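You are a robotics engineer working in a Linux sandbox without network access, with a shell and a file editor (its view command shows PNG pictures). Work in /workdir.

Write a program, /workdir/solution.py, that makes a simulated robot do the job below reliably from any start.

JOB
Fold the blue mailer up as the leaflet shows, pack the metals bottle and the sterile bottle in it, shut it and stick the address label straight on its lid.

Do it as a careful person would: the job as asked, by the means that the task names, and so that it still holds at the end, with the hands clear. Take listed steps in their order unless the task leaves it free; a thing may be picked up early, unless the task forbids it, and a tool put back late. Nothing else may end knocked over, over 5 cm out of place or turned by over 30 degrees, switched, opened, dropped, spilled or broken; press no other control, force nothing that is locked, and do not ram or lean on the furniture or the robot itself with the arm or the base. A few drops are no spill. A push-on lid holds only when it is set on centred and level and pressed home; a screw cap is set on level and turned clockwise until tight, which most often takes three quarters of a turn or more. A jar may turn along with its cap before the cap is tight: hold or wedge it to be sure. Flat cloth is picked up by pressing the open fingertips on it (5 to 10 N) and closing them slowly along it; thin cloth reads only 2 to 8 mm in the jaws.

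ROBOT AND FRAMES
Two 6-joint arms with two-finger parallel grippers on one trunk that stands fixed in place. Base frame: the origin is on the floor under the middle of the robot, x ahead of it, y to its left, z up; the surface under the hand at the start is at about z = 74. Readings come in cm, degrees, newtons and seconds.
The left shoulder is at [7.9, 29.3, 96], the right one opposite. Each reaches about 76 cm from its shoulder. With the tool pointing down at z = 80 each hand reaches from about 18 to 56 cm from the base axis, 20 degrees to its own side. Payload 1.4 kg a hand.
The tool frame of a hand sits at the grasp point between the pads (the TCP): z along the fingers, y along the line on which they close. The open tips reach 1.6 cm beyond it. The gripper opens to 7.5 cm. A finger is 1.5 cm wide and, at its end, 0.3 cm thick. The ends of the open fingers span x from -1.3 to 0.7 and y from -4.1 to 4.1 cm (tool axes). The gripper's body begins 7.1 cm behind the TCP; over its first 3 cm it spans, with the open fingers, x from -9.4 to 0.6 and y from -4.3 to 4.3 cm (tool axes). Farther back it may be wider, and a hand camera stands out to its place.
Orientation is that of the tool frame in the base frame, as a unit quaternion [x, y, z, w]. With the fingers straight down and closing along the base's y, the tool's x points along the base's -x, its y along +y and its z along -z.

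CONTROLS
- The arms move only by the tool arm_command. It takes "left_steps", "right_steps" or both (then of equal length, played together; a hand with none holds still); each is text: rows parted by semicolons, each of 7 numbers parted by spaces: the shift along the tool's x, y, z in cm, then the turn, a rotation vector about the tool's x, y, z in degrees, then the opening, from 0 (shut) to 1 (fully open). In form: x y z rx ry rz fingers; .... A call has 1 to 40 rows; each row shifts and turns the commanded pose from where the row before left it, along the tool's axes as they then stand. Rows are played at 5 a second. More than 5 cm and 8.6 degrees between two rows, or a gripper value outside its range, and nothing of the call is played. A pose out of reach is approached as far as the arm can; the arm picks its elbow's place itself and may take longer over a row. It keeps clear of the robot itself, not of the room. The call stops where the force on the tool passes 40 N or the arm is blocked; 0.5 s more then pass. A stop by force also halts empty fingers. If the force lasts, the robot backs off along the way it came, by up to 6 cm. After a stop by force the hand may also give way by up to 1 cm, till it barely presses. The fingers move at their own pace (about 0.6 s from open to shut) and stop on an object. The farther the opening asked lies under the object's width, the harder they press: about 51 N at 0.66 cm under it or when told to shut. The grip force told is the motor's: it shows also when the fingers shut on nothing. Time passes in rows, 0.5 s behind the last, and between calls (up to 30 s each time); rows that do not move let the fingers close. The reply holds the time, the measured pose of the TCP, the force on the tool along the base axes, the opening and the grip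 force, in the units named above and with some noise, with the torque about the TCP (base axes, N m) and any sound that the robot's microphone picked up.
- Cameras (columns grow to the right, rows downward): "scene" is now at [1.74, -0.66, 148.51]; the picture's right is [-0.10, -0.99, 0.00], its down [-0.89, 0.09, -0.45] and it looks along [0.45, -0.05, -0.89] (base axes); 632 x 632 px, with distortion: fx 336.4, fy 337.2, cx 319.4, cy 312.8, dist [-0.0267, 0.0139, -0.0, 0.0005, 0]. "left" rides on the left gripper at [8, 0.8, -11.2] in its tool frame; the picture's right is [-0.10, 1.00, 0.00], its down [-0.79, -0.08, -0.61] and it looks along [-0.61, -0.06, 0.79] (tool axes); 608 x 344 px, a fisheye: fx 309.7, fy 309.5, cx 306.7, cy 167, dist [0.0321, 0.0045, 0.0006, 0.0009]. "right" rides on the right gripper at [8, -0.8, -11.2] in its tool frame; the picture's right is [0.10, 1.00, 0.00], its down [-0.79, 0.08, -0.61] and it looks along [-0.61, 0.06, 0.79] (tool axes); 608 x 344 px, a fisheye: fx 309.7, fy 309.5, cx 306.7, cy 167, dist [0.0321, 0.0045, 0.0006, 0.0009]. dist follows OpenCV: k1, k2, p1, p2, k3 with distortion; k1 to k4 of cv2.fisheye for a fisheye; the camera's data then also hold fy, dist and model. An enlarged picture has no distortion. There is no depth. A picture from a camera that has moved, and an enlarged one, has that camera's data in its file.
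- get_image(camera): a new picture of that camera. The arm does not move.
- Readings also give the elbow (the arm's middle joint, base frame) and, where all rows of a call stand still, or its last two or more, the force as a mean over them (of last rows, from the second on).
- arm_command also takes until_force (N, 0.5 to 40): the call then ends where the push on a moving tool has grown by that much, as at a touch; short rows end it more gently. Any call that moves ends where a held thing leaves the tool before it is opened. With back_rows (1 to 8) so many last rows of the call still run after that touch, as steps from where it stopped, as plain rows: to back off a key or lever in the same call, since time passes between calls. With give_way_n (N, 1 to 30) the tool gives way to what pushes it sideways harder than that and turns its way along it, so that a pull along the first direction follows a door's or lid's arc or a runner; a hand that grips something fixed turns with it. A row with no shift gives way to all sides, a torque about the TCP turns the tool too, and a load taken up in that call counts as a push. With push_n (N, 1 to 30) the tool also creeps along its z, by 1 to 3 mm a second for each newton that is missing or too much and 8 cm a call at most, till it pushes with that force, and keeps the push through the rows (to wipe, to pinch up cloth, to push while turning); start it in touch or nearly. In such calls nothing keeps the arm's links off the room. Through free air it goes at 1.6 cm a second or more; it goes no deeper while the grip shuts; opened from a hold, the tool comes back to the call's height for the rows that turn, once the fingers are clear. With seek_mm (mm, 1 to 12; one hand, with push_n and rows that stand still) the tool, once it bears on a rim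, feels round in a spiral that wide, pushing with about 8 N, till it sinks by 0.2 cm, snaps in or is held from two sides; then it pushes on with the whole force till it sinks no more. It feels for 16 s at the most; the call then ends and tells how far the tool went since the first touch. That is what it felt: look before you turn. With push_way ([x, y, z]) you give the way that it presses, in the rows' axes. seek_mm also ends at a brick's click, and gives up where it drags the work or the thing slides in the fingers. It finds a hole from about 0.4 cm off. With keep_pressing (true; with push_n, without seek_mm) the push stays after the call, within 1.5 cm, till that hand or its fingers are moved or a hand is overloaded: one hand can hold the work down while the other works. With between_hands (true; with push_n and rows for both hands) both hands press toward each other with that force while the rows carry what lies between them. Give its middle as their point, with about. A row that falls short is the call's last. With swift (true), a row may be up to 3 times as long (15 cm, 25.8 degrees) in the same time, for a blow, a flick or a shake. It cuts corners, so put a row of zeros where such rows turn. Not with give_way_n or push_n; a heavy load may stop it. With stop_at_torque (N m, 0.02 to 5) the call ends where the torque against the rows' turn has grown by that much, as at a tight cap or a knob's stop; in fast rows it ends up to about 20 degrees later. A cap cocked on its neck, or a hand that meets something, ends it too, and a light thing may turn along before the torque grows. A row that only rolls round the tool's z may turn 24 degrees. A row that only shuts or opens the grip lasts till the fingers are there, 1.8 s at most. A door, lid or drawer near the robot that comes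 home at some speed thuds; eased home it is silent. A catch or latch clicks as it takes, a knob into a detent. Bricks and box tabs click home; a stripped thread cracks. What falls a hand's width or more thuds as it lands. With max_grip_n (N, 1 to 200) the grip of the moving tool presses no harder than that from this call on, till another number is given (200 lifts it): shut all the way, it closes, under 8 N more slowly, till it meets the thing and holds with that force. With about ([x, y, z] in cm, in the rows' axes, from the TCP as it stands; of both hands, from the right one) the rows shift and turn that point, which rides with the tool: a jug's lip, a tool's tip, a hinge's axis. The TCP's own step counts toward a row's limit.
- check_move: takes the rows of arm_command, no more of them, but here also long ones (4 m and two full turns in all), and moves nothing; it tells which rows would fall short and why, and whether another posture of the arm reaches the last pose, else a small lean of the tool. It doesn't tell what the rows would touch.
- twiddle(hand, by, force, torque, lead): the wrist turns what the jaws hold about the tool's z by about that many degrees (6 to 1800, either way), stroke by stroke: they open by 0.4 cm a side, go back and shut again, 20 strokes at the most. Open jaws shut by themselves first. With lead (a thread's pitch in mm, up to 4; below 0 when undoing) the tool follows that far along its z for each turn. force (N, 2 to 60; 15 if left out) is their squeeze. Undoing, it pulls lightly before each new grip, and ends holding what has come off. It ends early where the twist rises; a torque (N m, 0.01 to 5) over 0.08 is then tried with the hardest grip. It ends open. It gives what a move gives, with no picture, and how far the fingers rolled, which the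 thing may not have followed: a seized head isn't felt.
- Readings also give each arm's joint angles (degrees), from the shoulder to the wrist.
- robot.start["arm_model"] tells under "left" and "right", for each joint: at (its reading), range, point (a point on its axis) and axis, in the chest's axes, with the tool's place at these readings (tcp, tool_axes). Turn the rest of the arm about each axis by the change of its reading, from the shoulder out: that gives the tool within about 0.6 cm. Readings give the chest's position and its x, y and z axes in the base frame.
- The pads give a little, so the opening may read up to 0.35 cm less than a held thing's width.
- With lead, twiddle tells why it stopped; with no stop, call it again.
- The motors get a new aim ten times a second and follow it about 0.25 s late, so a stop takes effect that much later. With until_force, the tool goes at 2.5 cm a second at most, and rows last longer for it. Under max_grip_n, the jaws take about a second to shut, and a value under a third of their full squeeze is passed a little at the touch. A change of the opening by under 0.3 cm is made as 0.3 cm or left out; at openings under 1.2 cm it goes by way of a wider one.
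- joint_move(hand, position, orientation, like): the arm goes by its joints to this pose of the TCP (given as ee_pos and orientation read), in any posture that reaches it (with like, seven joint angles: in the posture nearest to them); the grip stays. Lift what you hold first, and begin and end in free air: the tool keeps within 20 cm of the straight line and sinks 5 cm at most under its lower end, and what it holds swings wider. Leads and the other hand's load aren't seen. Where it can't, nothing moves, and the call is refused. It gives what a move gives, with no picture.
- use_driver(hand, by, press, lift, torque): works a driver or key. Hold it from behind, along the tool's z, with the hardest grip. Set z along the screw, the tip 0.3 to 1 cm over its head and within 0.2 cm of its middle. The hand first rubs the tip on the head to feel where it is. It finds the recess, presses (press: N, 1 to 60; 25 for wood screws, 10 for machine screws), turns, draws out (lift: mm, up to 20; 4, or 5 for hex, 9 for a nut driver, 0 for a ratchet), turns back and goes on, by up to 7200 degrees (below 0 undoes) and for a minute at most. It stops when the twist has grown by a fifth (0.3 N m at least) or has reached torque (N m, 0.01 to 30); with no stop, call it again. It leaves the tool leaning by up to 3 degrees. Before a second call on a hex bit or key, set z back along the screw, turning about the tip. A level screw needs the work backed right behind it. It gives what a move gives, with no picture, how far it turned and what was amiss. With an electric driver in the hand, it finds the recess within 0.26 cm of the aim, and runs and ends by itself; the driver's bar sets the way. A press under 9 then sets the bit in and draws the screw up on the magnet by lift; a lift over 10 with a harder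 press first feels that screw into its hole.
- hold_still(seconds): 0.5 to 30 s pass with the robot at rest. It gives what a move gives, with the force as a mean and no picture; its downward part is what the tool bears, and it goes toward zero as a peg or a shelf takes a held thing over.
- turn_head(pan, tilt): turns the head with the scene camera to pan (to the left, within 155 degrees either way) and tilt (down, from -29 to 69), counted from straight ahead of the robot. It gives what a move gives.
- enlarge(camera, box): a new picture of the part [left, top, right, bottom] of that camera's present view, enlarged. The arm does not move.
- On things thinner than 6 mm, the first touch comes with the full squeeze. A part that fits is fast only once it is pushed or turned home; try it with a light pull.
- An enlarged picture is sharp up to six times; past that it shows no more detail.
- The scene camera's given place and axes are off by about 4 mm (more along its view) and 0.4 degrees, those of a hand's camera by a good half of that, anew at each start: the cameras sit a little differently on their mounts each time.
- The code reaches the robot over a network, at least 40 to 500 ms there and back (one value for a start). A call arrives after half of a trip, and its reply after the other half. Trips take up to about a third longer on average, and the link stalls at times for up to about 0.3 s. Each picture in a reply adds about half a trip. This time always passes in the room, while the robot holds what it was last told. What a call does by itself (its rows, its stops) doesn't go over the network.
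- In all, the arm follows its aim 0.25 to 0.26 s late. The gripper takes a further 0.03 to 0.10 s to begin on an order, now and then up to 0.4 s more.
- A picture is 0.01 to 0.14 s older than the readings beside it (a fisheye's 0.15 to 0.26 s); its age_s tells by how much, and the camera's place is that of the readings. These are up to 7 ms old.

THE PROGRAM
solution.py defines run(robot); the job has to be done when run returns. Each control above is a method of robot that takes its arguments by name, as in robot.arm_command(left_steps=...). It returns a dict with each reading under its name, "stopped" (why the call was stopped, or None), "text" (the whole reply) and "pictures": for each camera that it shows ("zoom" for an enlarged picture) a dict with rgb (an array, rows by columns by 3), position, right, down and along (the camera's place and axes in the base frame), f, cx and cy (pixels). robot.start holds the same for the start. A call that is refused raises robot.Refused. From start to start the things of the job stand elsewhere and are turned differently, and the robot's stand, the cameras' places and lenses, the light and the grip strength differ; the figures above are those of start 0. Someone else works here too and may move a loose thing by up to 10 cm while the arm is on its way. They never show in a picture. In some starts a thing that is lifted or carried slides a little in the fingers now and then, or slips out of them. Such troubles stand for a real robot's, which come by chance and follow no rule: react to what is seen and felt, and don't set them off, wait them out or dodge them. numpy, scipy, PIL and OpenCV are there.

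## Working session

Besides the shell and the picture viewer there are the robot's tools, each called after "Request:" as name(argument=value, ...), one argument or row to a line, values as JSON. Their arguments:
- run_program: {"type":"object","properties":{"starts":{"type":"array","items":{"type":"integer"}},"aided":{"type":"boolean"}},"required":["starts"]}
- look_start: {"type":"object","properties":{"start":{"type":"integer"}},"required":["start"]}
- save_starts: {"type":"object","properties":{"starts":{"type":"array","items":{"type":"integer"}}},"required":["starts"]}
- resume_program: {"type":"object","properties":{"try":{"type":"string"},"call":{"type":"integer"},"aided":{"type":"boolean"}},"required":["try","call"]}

Start 0 reads:
time: 0.0
left_ee_pos: [35.41, 17.96, 95.42]
left_orientation: [0.005, 1.0, 0.004, 0.006]
left_wrist_force: [0.2, 0.2, 0.3]
left_wrist_torque: [0.0, 0.02, -0.01]
left_opening: 7.5
left_finger_force: 0.1
left_joint angles: [20.0, 18.7, 0.0, 88.4, 72.3, 90.6, 19.4]
left_elbow: [15.92, 26.4, 121.0]
right_ee_pos: [29.07, -16.21, 98.3]
right_orientation: [-0.003, 1.0, 0.007, -0.003]
right_wrist_force: [-1.1, -0.3, 0.1]
right_wrist_torque: [0.0, 0.01, 0.02]
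right_opening: 7.5
right_finger_force: 0.2
right_joint angles: [26.2, 7.7, 0.0, 95.7, 76.6, 89.1, 25.9]
right_elbow: [11.0, -27.59, 122.21]
chest position: [-0.01, -0.01, 96.0]
chest axes: [[1.0, -0.0004, 0.0], [0.0004, 1.0, 0.0], [0.0, 0.0, 1.0]]
head pan, tilt: [-5.9, 63.0]
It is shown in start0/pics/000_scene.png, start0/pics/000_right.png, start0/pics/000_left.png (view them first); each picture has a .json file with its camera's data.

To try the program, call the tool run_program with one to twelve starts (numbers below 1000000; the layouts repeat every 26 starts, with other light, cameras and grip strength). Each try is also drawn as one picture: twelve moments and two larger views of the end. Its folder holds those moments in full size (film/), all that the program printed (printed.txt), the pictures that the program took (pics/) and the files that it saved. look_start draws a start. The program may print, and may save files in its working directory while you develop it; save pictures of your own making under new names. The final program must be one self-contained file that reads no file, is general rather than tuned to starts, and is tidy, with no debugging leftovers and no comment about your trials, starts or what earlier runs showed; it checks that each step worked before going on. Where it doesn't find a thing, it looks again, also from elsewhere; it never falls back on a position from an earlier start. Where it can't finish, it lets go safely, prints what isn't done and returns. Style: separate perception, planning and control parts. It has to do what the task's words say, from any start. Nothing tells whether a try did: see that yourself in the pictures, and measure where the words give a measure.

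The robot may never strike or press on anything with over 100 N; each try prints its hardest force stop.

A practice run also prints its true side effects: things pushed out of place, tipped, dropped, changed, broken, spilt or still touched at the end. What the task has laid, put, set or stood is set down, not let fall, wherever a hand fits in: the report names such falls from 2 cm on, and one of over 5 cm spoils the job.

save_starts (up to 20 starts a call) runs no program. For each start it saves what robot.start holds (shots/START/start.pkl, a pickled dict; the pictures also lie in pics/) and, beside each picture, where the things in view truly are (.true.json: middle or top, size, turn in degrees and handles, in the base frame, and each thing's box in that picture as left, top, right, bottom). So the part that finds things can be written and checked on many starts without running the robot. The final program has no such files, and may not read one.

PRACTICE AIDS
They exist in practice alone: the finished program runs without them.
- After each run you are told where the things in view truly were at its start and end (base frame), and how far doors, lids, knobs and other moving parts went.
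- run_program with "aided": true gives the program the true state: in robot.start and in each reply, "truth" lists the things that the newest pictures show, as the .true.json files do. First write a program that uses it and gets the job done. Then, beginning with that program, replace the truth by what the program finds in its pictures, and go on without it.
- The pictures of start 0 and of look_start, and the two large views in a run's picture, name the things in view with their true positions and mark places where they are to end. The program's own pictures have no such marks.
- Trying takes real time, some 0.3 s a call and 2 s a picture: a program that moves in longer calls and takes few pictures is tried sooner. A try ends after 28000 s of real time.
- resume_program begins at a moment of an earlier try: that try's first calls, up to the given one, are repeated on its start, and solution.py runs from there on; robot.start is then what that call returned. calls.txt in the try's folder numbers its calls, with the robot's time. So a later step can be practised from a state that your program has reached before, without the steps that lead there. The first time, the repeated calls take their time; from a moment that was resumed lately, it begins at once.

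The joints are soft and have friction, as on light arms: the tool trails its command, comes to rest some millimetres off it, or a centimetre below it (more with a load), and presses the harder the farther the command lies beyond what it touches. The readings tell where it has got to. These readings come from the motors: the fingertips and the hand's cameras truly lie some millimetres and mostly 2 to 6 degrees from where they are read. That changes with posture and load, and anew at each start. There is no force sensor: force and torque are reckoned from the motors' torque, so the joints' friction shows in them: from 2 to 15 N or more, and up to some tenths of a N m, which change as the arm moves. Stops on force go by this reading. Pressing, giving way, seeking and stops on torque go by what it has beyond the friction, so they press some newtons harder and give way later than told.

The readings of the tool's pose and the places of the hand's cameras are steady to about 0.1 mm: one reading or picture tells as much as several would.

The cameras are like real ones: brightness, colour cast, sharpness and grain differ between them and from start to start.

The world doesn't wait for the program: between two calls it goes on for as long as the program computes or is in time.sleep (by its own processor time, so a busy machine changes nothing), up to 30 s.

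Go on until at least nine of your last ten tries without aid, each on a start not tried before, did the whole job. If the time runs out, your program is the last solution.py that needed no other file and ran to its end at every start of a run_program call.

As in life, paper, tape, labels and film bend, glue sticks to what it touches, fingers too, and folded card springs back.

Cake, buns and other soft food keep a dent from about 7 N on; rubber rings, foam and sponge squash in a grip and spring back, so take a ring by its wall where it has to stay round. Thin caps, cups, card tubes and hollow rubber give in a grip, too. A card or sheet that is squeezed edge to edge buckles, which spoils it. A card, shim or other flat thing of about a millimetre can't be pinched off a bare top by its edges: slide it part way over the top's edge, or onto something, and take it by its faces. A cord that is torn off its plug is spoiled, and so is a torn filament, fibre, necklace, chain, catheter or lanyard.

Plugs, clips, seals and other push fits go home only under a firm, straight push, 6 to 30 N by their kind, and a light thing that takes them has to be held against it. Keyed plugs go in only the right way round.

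```bash
cd /workdir; ls -laR . | head -50; nproc; free -g; python3 -c "import numpy, scipy, cv2, PIL; print(numpy.__version__, scipy.__version__, cv2.__version__, PIL.__version__)"; python3 --version; pip list 2>/dev/null
```

```text
.:
total 16
drwxr-xr-x  4 agent agent 4096 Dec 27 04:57 .
drwxr-xr-x 22 root  root  4096 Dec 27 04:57 ..
drwxr-xr-x  2 agent agent 4096 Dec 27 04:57 pics
drwxr-xr-x  3 agent agent 4096 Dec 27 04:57 start0

./pics:
total 8
drwxr-xr-x 2 agent agent 4096 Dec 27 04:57 .
drwxr-xr-x 4 agent agent 4096 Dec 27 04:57 ..

./start0:
total 12
drwxr-xr-x 3 agent agent 4096 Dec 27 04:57 .
drwxr-xr-x 4 agent agent 4096 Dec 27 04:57 ..
drwxr-xr-x 2 agent agent 4096 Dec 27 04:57 pics

./start0/pics:
total 1092
drwxr-xr-x 2 agent agent   4096 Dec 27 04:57 .
drwxr-xr-x 3 agent agent   4096 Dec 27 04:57 ..
-rw-r--r-- 1 agent agent    270 Jan  1  1970 000_left.json
-rw-r--r-- 1 agent agent 291776 Jan  1  1970 000_left.png
-rw-r--r-- 1 agent agent    271 Jan  1  1970 000_right.json
-rw-r--r-- 1 agent agent 276709 Jan  1  1970 000_right.png
-rw-r--r-- 1 agent agent    270 Jan  1  1970 000_scene.json
-rw-r--r-- 1 agent agent 520268 Jan  1  1970 000_scene.png
2
               total        used        free      shared  buff/cache   available
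Mem:               3           0           3           0           0           3
Swap:              0           0           0
2.3.5 1.16.1 4.12.0 12.3.0
Python 3.13.15
```

View /workdir/start0/pics/000_scene.png

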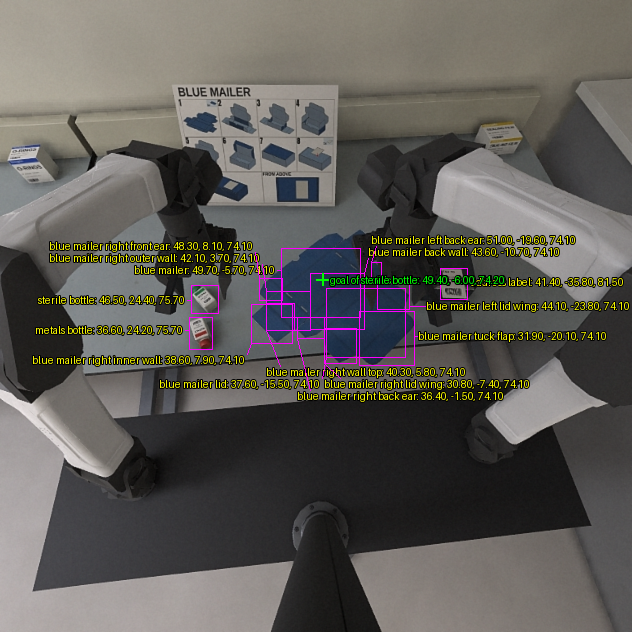

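View /workdir/start0/pics/000_right.png

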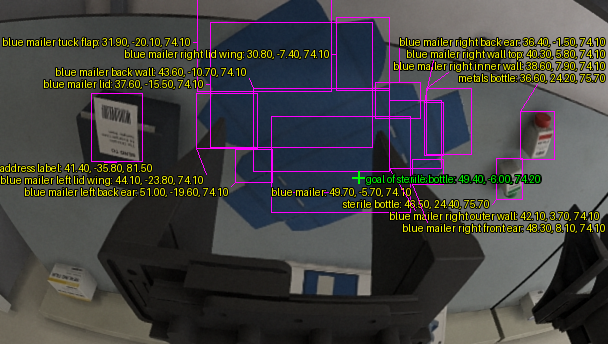

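View /workdir/start0/pics/000_left.png

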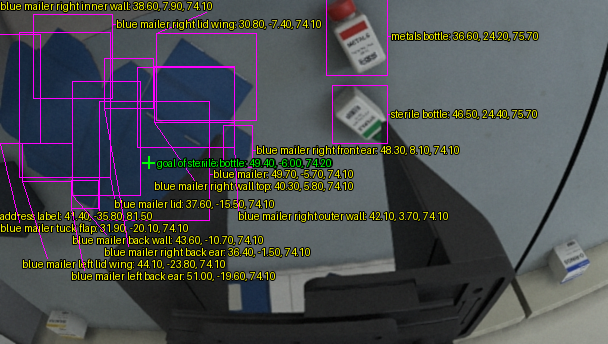

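Request:
save_starts(
  starts=[0,1,2,3,4,5,6,7,8,9,10,11,12],
)

```text
shots/0: start.pkl, pics/000_scene.true.json, pics/000_right.true.json, pics/000_left.true.json
shots/1: start.pkl, pics/000_scene.true.json, pics/000_right.true.json, pics/000_left.true.json
shots/2: start.pkl, pics/000_scene.true.json, pics/000_right.true.json, pics/000_left.true.json
shots/3: start.pkl, pics/000_scene.true.json, pics/000_right.true.json, pics/000_left.true.json
shots/4: start.pkl, pics/000_scene.true.json, pics/000_right.true.json, pics/000_left.true.json
shots/5: start.pkl, pics/000_scene.true.json, pics/000_right.true.json, pics/000_left.true.json
shots/6: start.pkl, pics/000_scene.true.json, pics/000_right.true.json, pics/000_left.true.json
shots/7: start.pkl, pics/000_scene.true.json, pics/000_right.true.json, pics/000_left.true.json
shots/8: start.pkl, pics/000_scene.true.json, pics/000_right.true.json, pics/000_left.true.json
shots/9: start.pkl, pics/000_scene.true.json, pics/000_right.true.json, pics/000_left.true.json
shots/10: start.pkl, pics/000_scene.true.json, pics/000_right.true.json, pics/000_left.true.json
shots/11: start.pkl, pics/000_scene.true.json, pics/000_right.true.json, pics/000_left.true.json
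shots/12: start.pkl, pics/000_scene.true.json, pics/000_right.true.json, pics/000_left.true.json
```

```bash
cd /workdir; cat start0/pics/*.json
```

```text
{"position": [27.31, 18.71, 106.64], "right": [0.1065, 0.9943, 0.009], "down": [0.7783, -0.089, 0.6216], "along": [0.6188, -0.0592, -0.7832], "f": 309.7, "cx": 306.7, "cy": 167.0, "fy": 309.5, "dist": [0.0321, 0.0045, 0.0006, 0.0009], "model": "fisheye", "age_s": 0.205}{"position": [21.12, -17.13, 109.71], "right": [-0.1049, 0.9943, 0.0145], "down": [0.7907, 0.0746, 0.6078], "along": [0.6033, 0.0753, -0.794], "f": 309.7, "cx": 306.7, "cy": 167.0, "fy": 309.5, "dist": [0.0321, 0.0045, 0.0006, 0.0009], "model": "fisheye", "age_s": 0.185}{"position": [1.74, -0.66, 148.51], "right": [-0.103, -0.9947, 0.0], "down": [-0.886, 0.0917, -0.4546], "along": [0.4522, -0.0468, -0.8907], "f": 336.4, "cx": 319.4, "cy": 312.8, "fy": 337.2, "dist": [-0.0267, 0.0139, -0.0, 0.0005, 0], "model": "radial", "age_s": 0.029}
```

Request:
save_starts(
  starts=[13,14,15,16,17,18,19,20,21,22,23,24,25],
)

```text
shots/13: start.pkl, pics/000_scene.true.json, pics/000_right.true.json, pics/000_left.true.json
shots/14: start.pkl, pics/000_scene.true.json, pics/000_right.true.json, pics/000_left.true.json
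shots/15: start.pkl, pics/000_scene.true.json, pics/000_right.true.json, pics/000_left.true.json
shots/16: start.pkl, pics/000_scene.true.json, pics/000_right.true.json, pics/000_left.true.json
shots/17: start.pkl, pics/000_scene.true.json, pics/000_right.true.json, pics/000_left.true.json
shots/18: start.pkl, pics/000_scene.true.json, pics/000_right.true.json, pics/000_left.true.json
shots/19: start.pkl, pics/000_scene.true.json, pics/000_right.true.json, pics/000_left.true.json
shots/20: start.pkl, pics/000_scene.true.json, pics/000_right.true.json, pics/000_left.true.json
shots/21: start.pkl, pics/000_scene.true.json, pics/000_right.true.json, pics/000_left.true.json
shots/22: start.pkl, pics/000_scene.true.json, pics/000_right.true.json, pics/000_left.true.json
shots/23: start.pkl, pics/000_scene.true.json, pics/000_right.true.json, pics/000_left.true.json
shots/24: start.pkl, pics/000_scene.true.json, pics/000_right.true.json, pics/000_left.true.json
shots/25: start.pkl, pics/000_scene.true.json, pics/000_right.true.json, pics/000_left.true.json
```

```bash
cd /workdir; ls shots/0 shots/0/pics; cat shots/0/pics/000_scene.true.json; python3 -c "
import pickle
d=pickle.load(open('shots/0/start.pkl','rb'))
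for k,v in d.items():
    if k!='pictures': print(k, ':', v)
for k,v in d['pictures'].items():
    print(k,{a:(b if a!='rgb' else b.shape) for a,b in v.items()})
"
```

```text
shots/0:
pics
start.pkl

shots/0/pics:
000_left.json
000_left.png
000_left.true.json
000_right.json
000_right.png
000_right.true.json
000_scene.json
000_scene.png
000_scene.true.json
{"time_s": 0.0, "things": [{"name": "blue mailer", "centre": [49.7, -5.7, 74.1], "size": [19.1, 10.6, 0.2], "yaw": 129.0, "tilt": 0, "foot_top_z": [74.0, 74.2], "box": [281, 248, 360, 317]}, {"name": "metals bottle", "centre": [36.6, 24.2, 75.7], "size": [3.4, 7.1, 3.4], "yaw": 110.0, "tilt": 0, "foot_top_z": [74.0, 77.4], "box": [189, 317, 212, 349]}, {"name": "blue mailer inside", "top": [49.4, -6.0, 74.2], "size": [15.2, 8.0], "yaw": 129.0}, {"name": "sterile bottle", "centre": [46.5, 24.4, 75.7], "size": [3.4, 7.1, 3.4], "yaw": -51.0, "tilt": 0, "foot_top_z": [74.0, 77.4], "box": [191, 285, 218, 313]}, {"name": "address label", "centre": [41.4, -35.8, 81.5], "size": [5.6, 8.0, 0.0], "yaw": -98.0, "tilt": 0, "foot_top_z": [81.5, 81.6], "box": [440, 268, 467, 299]}, {"name": "blue mailer right inner wall", "centre": [38.6, 7.9, 74.1], "handles": [[37.6, 9.2, 74.1]], "moves": "turns", "axis": [0.78, 0.63, 0.0], "pivot": [40.2, 6.0, 74.1], "now": 0.0, "shut_open": [90.0, 0.0], "box": [251, 304, 292, 343]}, {"name": "blue mailer tuck flap", "centre": [31.9, -20.1, 74.1], "handles": [[30.8, -21.0, 74.1]], "moves": "turns", "axis": [-0.63, 0.78, 0.0], "pivot": [33.6, -18.7, 74.1], "now": -0.0, "shut_open": [90.0, 0.0], "box": [359, 311, 414, 365]}, {"name": "blue mailer right wall top", "centre": [40.3, 5.8, 74.1], "moves": "turns", "axis": [0.78, 0.63, 0.0], "pivot": [40.5, 5.6, 74.1], "now": 0.0, "shut_open": [90.0, 0.0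], "box": [266, 303, 294, 330]}, {"name": "blue mailer right lid wing", "centre": [30.8, -7.4, 74.1], "handles": [[28.9, -6.9, 74.1]], "moves": "turns", "axis": [0.78, 0.63, 0.0], "pivot": [32.2, -8.6, 74.1], "now": 0.0, "shut_open": [90.0, 0.0], "box": [324, 328, 356, 363]}, {"name": "blue mailer lid", "centre": [37.6, -15.5, 74.1], "moves": "turns", "axis": [-0.63, 0.78, 0.0], "pivot": [41.7, -12.2, 74.1], "now": -0.0, "shut_open": [90.0, 0.0], "box": [326, 288, 405, 357]}, {"name": "blue mailer right outer wall", "centre": [42.1, 3.7, 74.1], "moves": "turns", "axis": [0.78, 0.63, 0.0], "pivot": [43.6, 1.7, 74.1], "now": 0.0, "shut_open": [90.0, 0.0], "box": [266, 291, 310, 330]}, {"name": "blue mailer right front ear", "centre": [48.3, 8.1, 74.1], "handles": [[46.8, 9.3, 74.1]], "moves": "turns", "axis": [0.78, 0.63, 0.0], "pivot": [49.9, 6.5, 74.1], "now": -0.0, "shut_open": [90.0, 0.0], "box": [259, 278, 282, 300]}, {"name": "blue mailer back wall", "centre": [43.6, -10.7, 74.1], "moves": "turns", "axis": [-0.63, 0.78, 0.0], "pivot": [45.5, -9.1, 74.1], "now": -0.0, "shut_open": [90.0, 0.0], "box": [310, 273, 364, 329]}, {"name": "blue mailer right back ear", "centre": [36.4, -1.5, 74.1], "handles": [[35.6, 0.1, 74.1]], "moves": "turns", "axis": [0.78, 0.63, 0.0], "pivot": [37.7, -3.4, 74.1], "now": 0.0, "shut_open": [90.0, 0.0], "box": [297, 317, 324, 338]}, {"name": "blue mailer left lid wing", "centre": [44.1, -23.8, 74.1], "handles": [[44.2, -25.8, 74.1]], "moves": "turns", "axis": [-0.78, -0.63, 0.0], "pivot": [43.2, -22.2, 74.1], "now": 0.0, "shut_open": [90.0, 0.0], "box": [377, 283, 409, 309]}, {"name": "blue mailer left back ear", "centre": [51.0, -19.6, 74.1], "handles": [[52.5, -20.7, 74.1]], "moves": "turns", "axis": [-0.78, -0.63, 0.0], "pivot": [49.4,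 -17.9, 74.1], "now": 0.0, "shut_open": [90.0, 0.0], "box": [371, 262, 381, 281]}]}stopped : None
text : time: 0.0
left_ee_pos: [35.41, 17.96, 95.42]
left_orientation: [0.005, 1.0, 0.004, 0.006]
left_wrist_force: [0.2, 0.2, 0.3]
left_wrist_torque: [0.0, 0.02, -0.01]
left_opening: 7.5
left_finger_force: 0.1
left_joint angles: [20.0, 18.7, 0.0, 88.4, 72.3, 90.6, 19.4]
left_elbow: [15.92, 26.4, 121.0]
right_ee_pos: [29.07, -16.21, 98.3]
right_orientation: [-0.003, 1.0, 0.007, -0.003]
right_wrist_force: [-1.1, -0.3, 0.1]
right_wrist_torque: [0.0, 0.01, 0.02]
right_opening: 7.5
right_finger_force: 0.2
right_joint angles: [26.2, 7.7, 0.0, 95.7, 76.6, 89.1, 25.9]
right_elbow: [11.0, -27.59, 122.21]
chest position: [-0.01, -0.01, 96.0]
chest axes: [[1.0, -0.0004, 0.0], [0.0004, 1.0, 0.0], [0.0, 0.0, 1.0]]
head pan, tilt: [-5.9, 63.0]
time : 0.0
left_ee_pos : [35.41, 17.96, 95.42]
left_orientation : [0.005, 1.0, 0.004, 0.006]
left_wrist_force : [0.2, 0.2, 0.3]
left_wrist_torque : [0.0, 0.02, -0.01]
left_opening : 7.5
left_finger_force : 0.1
left_joint angles : [20.0, 18.7, 0.0, 88.4, 72.3, 90.6, 19.4]
left_elbow : [15.92, 26.4, 121.0]
right_ee_pos : [29.07, -16.21, 98.3]
right_orientation : [-0.003, 1.0, 0.007, -0.003]
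right_wrist_force : [-1.1, -0.3, 0.1]
right_wrist_torque : [0.0, 0.01, 0.02]
right_opening : 7.5
right_finger_force : 0.2
right_joint angles : [26.2, 7.7, 0.0, 95.7, 76.6, 89.1, 25.9]
right_elbow : [11.0, -27.59, 122.21]
chest position : [-0.01, -0.01, 96.0]
chest axes : [[1.0, -0.0004, 0.0], [0.0004, 1.0, 0.0], [0.0, 0.0, 1.0]]
head pan, tilt : [-5.9, 63.0]
arm_model : {'left': {'at': [19.98, 18.74, 0.0, 88.42, 72.28, 90.63, 19.37], 'range': [[-148.0, 173.0], [-88.0, 118.0], [0.0, 0.0], [2.0, 175.0], [-88.0, 88.0], [2.0, 178.0], [-118.0, 118.0]], 'point': [[6.0, 30.0, -4.09], [7.88, 29.31, 0.0], [7.88, 29.31, 0.0], [15.85, 26.42, 25.0], [39.51, 17.81, 23.51], [43.29, 16.44, 16.15], [39.63, 17.81, 12.58]], 'axis': [[0.0, 0.0, -1.0], [0.3417, 0.9398, 0.0], [0.0, 0.0, 0.0], [0.3417, 0.9398, 0.0], [0.3417, 0.9398, 0.0], [0.9398, -0.3417, 0.0098], [-0.013, -0.0069, 0.9999]], 'slides': [False, False, False, False, False, False, False], 'tcp': [35.4, 17.95, -0.58], 'tool_axes': [[-0.9999, 0.0107, -0.0129], [0.0106, 0.9999, 0.0071], [0.013, 0.0069, -0.9999]]}, 'right': {'at': [26.24, 7.7, 0.0, 95.67, 76.64, 89.14, 25.87], 'range': [[-148.0, 173.0], [-88.0, 118.0], [0.0, 0.0], [2.0, 175.0], [-88.0, 88.0], [2.0, 178.0], [-118.0, 118.0]], 'point': [[6.0, -30.0, -4.09], [7.79, -29.11, 0.0], [7.79, -29.11, 0.0], [10.96, -27.55, 26.16], [33.59, -16.4, 26.33], [37.13, -14.66, 18.93], [33.56, -16.35, 15.4]], 'axis': [[0.0, 0.0, 1.0], [-0.4421, 0.897, 0.0], [0.0, 0.0, 0.0], [-0.4421, 0.897, 0.0], [-0.4421, 0.897, 0.0], [-0.897, -0.4421, 0.0002], [-0.0068, 0.0133, -0.9999]], 'slides': [False, False, False, False, False, False, False], 'tcp': [29.08, -16.21, 2.33], 'tool_axes': [[-1.0, -0.0065, 0.0067], [-0.0064, 0.9999, 0.0133], [-0.0068, 0.0133, -0.9999]]}}
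scene {'position': array([  1.74,  -0.66, 148.51]), 'right': array([-0.103 , -0.9947,  0.    ]), 'down': array([-0.886 ,  0.0917, -0.4546]), 'along': array([ 0.4522, -0.0468, -0.8907]), 'f': 336.4, 'cx': 319.4, 'cy': 312.8, 'fy': 337.2, 'dist': array([-0.0267,  0.0139, -0.    ,  0.0005,  0.    ]), 'model': 'radial', 'age_s': 0.029, 'rgb': (632, 632, 3)}
right {'position': array([ 21.12, -17.13, 109.71]), 'right': array([-0.1049,  0.9943,  0.0145]), 'down': array([0.7907, 0.0746, 0.6078]), 'along': array([ 0.6033,  0.0753, -0.794 ]), 'f': 309.7, 'cx': 306.7, 'cy': 167.0, 'fy': 309.5, 'dist': array([0.0321, 0.0045, 0.0006, 0.0009]), 'model': 'fisheye', 'age_s': 0.185, 'rgb': (344, 608, 3)}
left {'position': array([ 27.31,  18.71, 106.64]), 'right': array([0.1065, 0.9943, 0.009 ]), 'down': array([ 0.7783, -0.089 ,  0.6216]), 'along': array([ 0.6188, -0.0592, -0.7832]), 'f': 309.7, 'cx': 306.7, 'cy': 167.0, 'fy': 309.5, 'dist': array([0.0321, 0.0045, 0.0006, 0.0009]), 'model': 'fisheye', 'age_s': 0.205, 'rgb': (344, 608, 3)}
```

```bash
cd /workdir; mkdir -p v; cat > mont.py <<'E'
import pickle,numpy as np,cv2,sys
ims=[]
for s in range(26):
    d=pickle.load(open(f'shots/{s}/start.pkl','rb'))
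    im=d['pictures']['scene']['rgb'][:,:,::-1].copy()
    im=im[50:420,60:580].copy()
    cv2.putText(im,str(s),(5,25),0,0.9,(0,0,255),2)
    ims.append(im)
while len(ims)%9: ims.append(ims[0]*0)
for k in range(3):
    g=np.vstack([np.hstack(ims[k*9+r*3:k*9+r*3+3]) for r in range(3)])
    cv2.imwrite(f'v/m{k}.png',g)
E
python3 mont.py
cat > solution.py <<'E'
import pickle
def run(robot):
    r=robot.enlarge(camera="scene", box=[165,75,345,215])
    r=robot.enlarge(camera="scene", box=[170,90,260,150])
    r=robot.enlarge(camera="scene", box=[250,90,345,150])
    r=robot.enlarge(camera="scene", box=[170,130,260,210])
    r=robot.enlarge(camera="scene", box=[250,130,345,210])
    r=robot.enlarge(camera="scene", box=[235,210,435,380])
    r=robot.enlarge(camera="scene", box=[400,230,500,330])
    r=robot.enlarge(camera="scene", box=[160,270,260,370])
    print(r['text'])
    print({k:v for k,v in r['pictures']['zoom'].items() if k!='rgb'}, r['pictures']['zoom']['rgb'].shape)
    print([a for a in dir(robot) if not a.startswith('_')])
E
```

```text
(no output)
```

Request:
run_program(
  starts=[0],
  aided=true,
)

```text
start 0: the program ran to its end; ended at 1 s after 8 calls; force stops 0; side effects: none; picture: runs/003_start0/film.png
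truly, at the start (base frame, cm): blue mailer middle [49.7, -5.7, 74.1], turned 129.0 degrees; metals bottle middle [36.6, 24.2, 75.7], turned 110.0 degrees; blue mailer inside top [49.4, -6.0, 74.2], turned 129.0 degrees; sterile bottle middle [46.5, 24.4, 75.7], turned -51.0 degrees; address label middle [41.4, -35.8, 81.5], turned -98.0 degrees; blue mailer right inner wall middle [38.6, 7.9, 74.1], turned to 0.0 degrees (shut 90.0, open 0.0); blue mailer tuck flap middle [31.9, -20.1, 74.1], turned to -0.0 degrees (shut 90.0, open 0.0); blue mailer right wall top middle [40.3, 5.8, 74.1], turned to 0.0 degrees (shut 90.0, open 0.0); blue mailer right lid wing middle [30.8, -7.4, 74.1], turned to 0.0 degrees (shut 90.0, open 0.0); blue mailer lid middle [37.6, -15.5, 74.1], turned to -0.0 degrees (shut 90.0, open 0.0); blue mailer right outer wall middle [42.1, 3.7, 74.1], turned to 0.0 degrees (shut 90.0, open 0.0); blue mailer right front ear middle [48.3, 8.1, 74.1], turned to -0.0 degrees (shut 90.0, open 0.0); blue mailer back wall middle [43.6, -10.7, 74.1], turned to -0.0 degrees (shut 90.0, open 0.0); blue mailer right back ear middle [36.4, -1.5, 74.1], turned to 0.0 degrees (shut 90.0, open 0.0); blue mailer left lid wing middle [44.1, -23.8, 74.1], turned to 0.0 degrees (shut 90.0, open 0.0); blue mailer left back ear middle [51.0, -19.6, 74.1], turned to 0.0 degrees (shut 90.0, open 0.0)
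truly, at the end (base frame, cm): blue mailer middle [49.7, -5.7, 74.1], turned 129.0 degrees; metals bottle middle [36.6, 24.2, 75.7], turned 110.0 degrees; blue mailer inside top [49.4, -6.0, 74.2], turned 129.0 degrees; sterile bottle middle [46.5, 24.4, 75.7], turned -51.0 degrees; address label middle [41.4, -35.8, 81.5], turned -98.0 degrees; blue mailer right inner wall middle [38.6, 7.9, 74.1], turned to 0.0 degrees (shut 90.0, open 0.0); blue mailer tuck flap middle [31.9, -20.1, 74.1], turned to -0.0 degrees (shut 90.0, open 0.0); blue mailer right wall top middle [40.3, 5.8, 74.1], turned to 0.0 degrees (shut 90.0, open 0.0); blue mailer right lid wing middle [30.8, -7.4, 74.1], turned to 0.0 degrees (shut 90.0, open 0.0); blue mailer lid middle [37.6, -15.5, 74.1], turned to -0.0 degrees (shut 90.0, open 0.0); blue mailer right outer wall middle [42.1, 3.7, 74.1], turned to 0.0 degrees (shut 90.0, open 0.0); blue mailer right front ear middle [48.3, 8.1, 74.1], turned to -0.0 degrees (shut 90.0, open 0.0); blue mailer back wall middle [43.6, -10.7, 74.1], turned to -0.0 degrees (shut 90.0, open 0.0); blue mailer right back ear middle [36.4, -1.5, 74.1], turned to 0.0 degrees (shut 90.0, open 0.0); blue mailer left lid wing middle [44.1, -23.8, 74.1], turned to 0.0 degrees (shut 90.0, open 0.0); blue mailer left back ear middle [51.0, -19.6, 74.1], turned to 0.0 degrees (shut 90.0, open 0.0)
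truly, parts that move: blue mailer right inner wall turns from 90 (shut) to 0 (open) degrees: 0 at the start, 0 to 0 on the way, 0 at the end; blue mailer tuck flap turns from 90 (shut) to 0 (open) degrees: -0 at the start, -0 to -0 on the way, -0 at the end; blue mailer right wall top turns from 90 (shut) to 0 (open) degrees: 0 at the start, 0 to 0 on the way, 0 at the end; blue mailer right lid wing turns from 90 (shut) to 0 (open) degrees: 0 at the start, 0 to 0 on the way, 0 at the end; blue mailer lid turns from 90 (shut) to 0 (open) degrees: -0 at the start, -0 to -0 on the way, -0 at the end; blue mailer right outer wall turns from 90 (shut) to 0 (open) degrees: 0 at the start, 0 to 0 on the way, 0 at the end; blue mailer right front ear turns from 90 (shut) to 0 (open) degrees: -0 at the start, -0 to -0 on the way, -0 at the end; blue mailer back wall turns from 90 (shut) to 0 (open) degrees: -0 at the start, -0 to -0 on the way, -0 at the end
6.25 times; it has an f, cx and cy of its own
{'position': array([  1.74,  -0.66, 148.51]), 'right': array([-0.1025, -0.9947,  0.    ]), 'down': array([-0.886 ,  0.0913, -0.4546]), 'along': array([ 0.4522, -0.0466, -0.8907]), 'f': 2104.0, 'cx': 1003.8, 'cy': 270.8, 'age_s': 0.032} (632, 632, 3)
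['Refused', 'start']
```

View /workdir/v/m0.png

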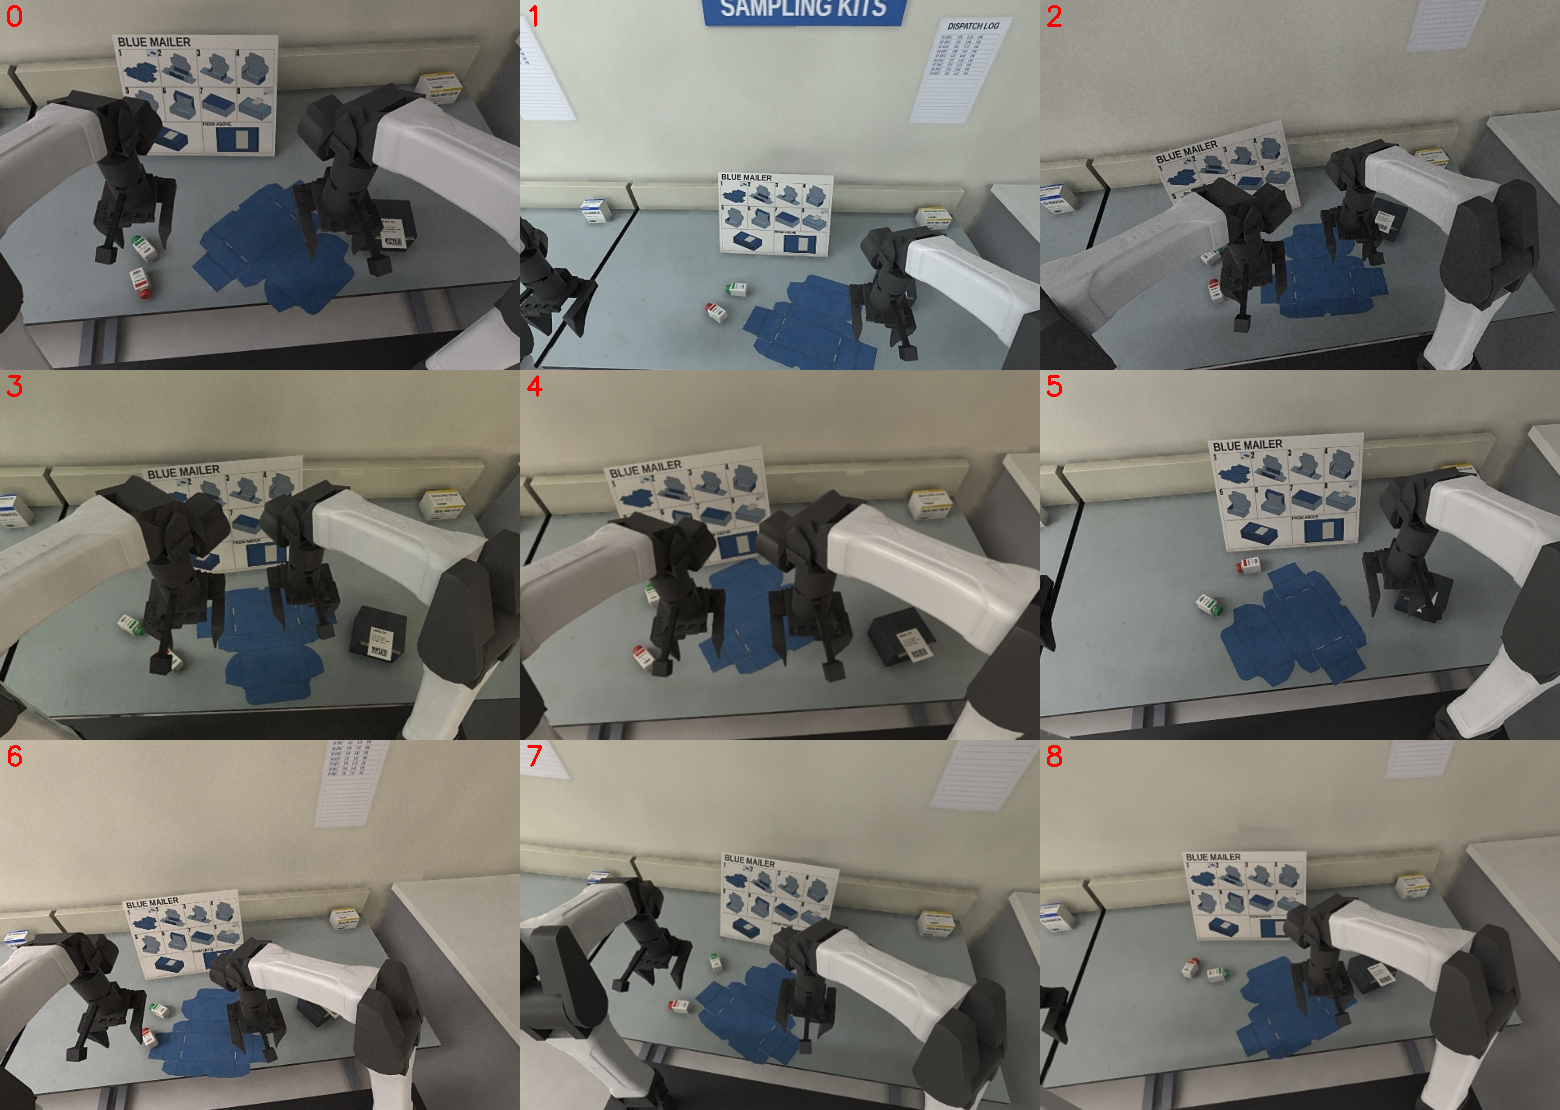

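```bash
cd /workdir; ls -R runs/003_start0 | head -60; cat runs/003_start0/printed.txt; cat runs/003_start0/calls.txt
```

```text
runs/003_start0:
calls.txt
film
film.png
pics
printed.txt
solution.py

runs/003_start0/film:
00_0s.png
01_0s.png
02_0s.png
03_0s.png
04_0s.png
05_0s.png
06_1s.png
07_1s.png
08_1s.png
09_1s.png
10_1s.png
11_1s.png

runs/003_start0/pics:
000_left.json
000_left.png
000_right.json
000_right.png
000_scene.json
000_scene.png
001_zoom.json
001_zoom.png
002_zoom.json
002_zoom.png
003_zoom.json
003_zoom.png
004_zoom.json
004_zoom.png
005_zoom.json
005_zoom.png
006_zoom.json
006_zoom.png
007_zoom.json
007_zoom.png
008_zoom.json
008_zoom.png
6.25 times; it has an f, cx and cy of its own
{'position': array([  1.74,  -0.66, 148.51]), 'right': array([-0.1025, -0.9947,  0.    ]), 'down': array([-0.886 ,  0.0913, -0.4546]), 'along': array([ 0.4522, -0.0466, -0.8907]), 'f': 2104.0, 'cx': 1003.8, 'cy': 270.8, 'age_s': 0.032} (632, 632, 3)
['Refused', 'start']
1 0.1 s enlarge
2 0.2 s enlarge
3 0.2 s enlarge
4 0.3 s enlarge
5 0.4 s enlarge
6 0.5 s enlarge
7 0.6 s enlarge
8 0.7 s enlarge
```

View /workdir/runs/003_start0/film.png

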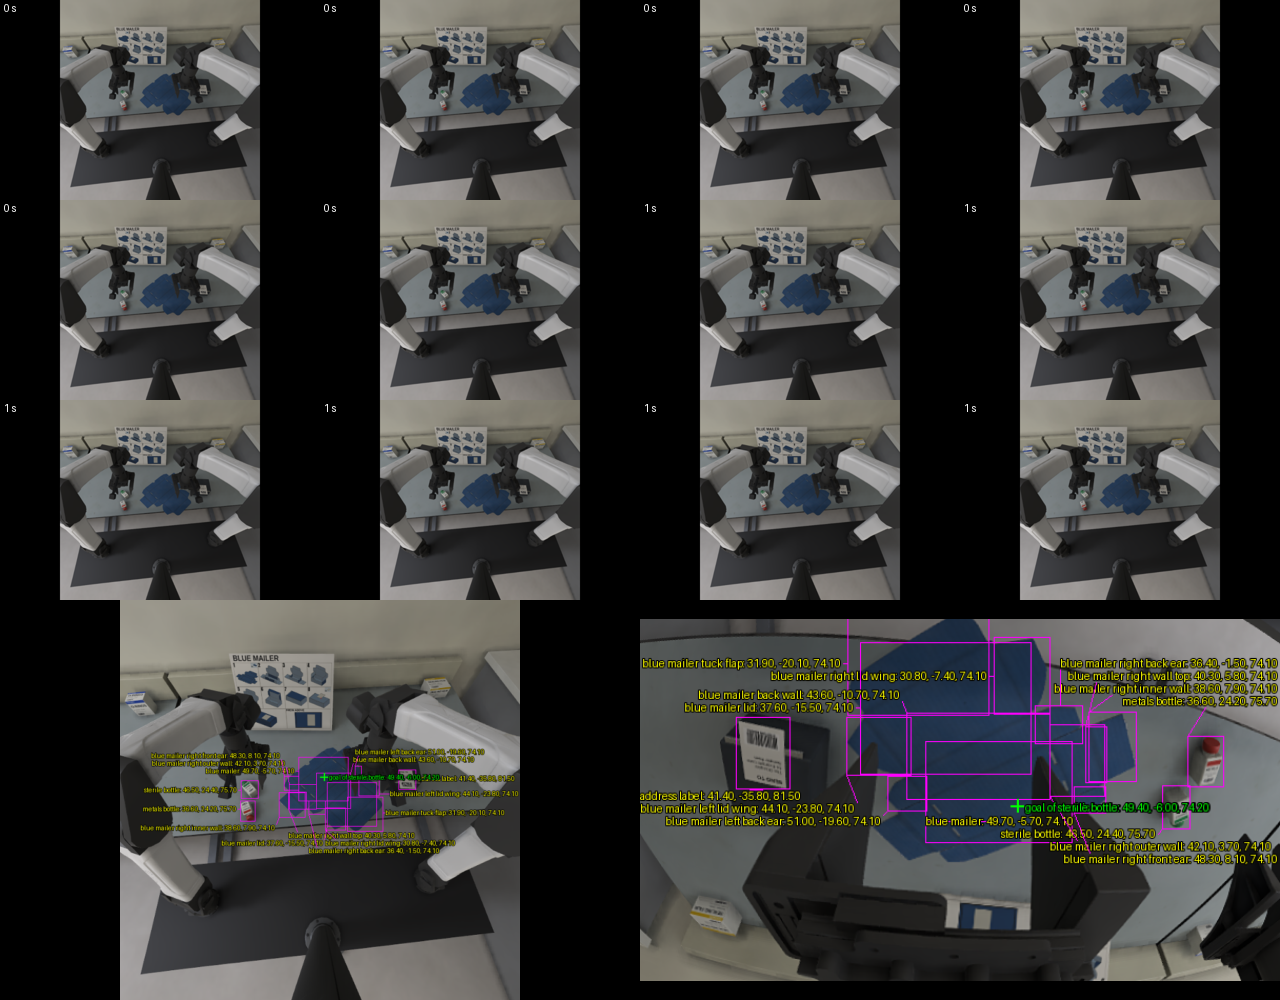

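```bash
cd /workdir; python3 -c "
import cv2,numpy as np
p='runs/003_start0/pics/'
im=[cv2.imread(p+f'00{i}_zoom.png') for i in range(1,9)]
print([i.shape for i in im])
cv2.imwrite('v/a.png',np.vstack([np.hstack(im[1:3]),np.hstack(im[3:5])]))
cv2.imwrite('v/b.png',np.hstack(im[5:8]))
"
```

```text
[(632, 632, 3), (632, 632, 3), (632, 632, 3), (632, 632, 3), (632, 632, 3), (632, 632, 3), (632, 632, 3), (632, 632, 3)]
```

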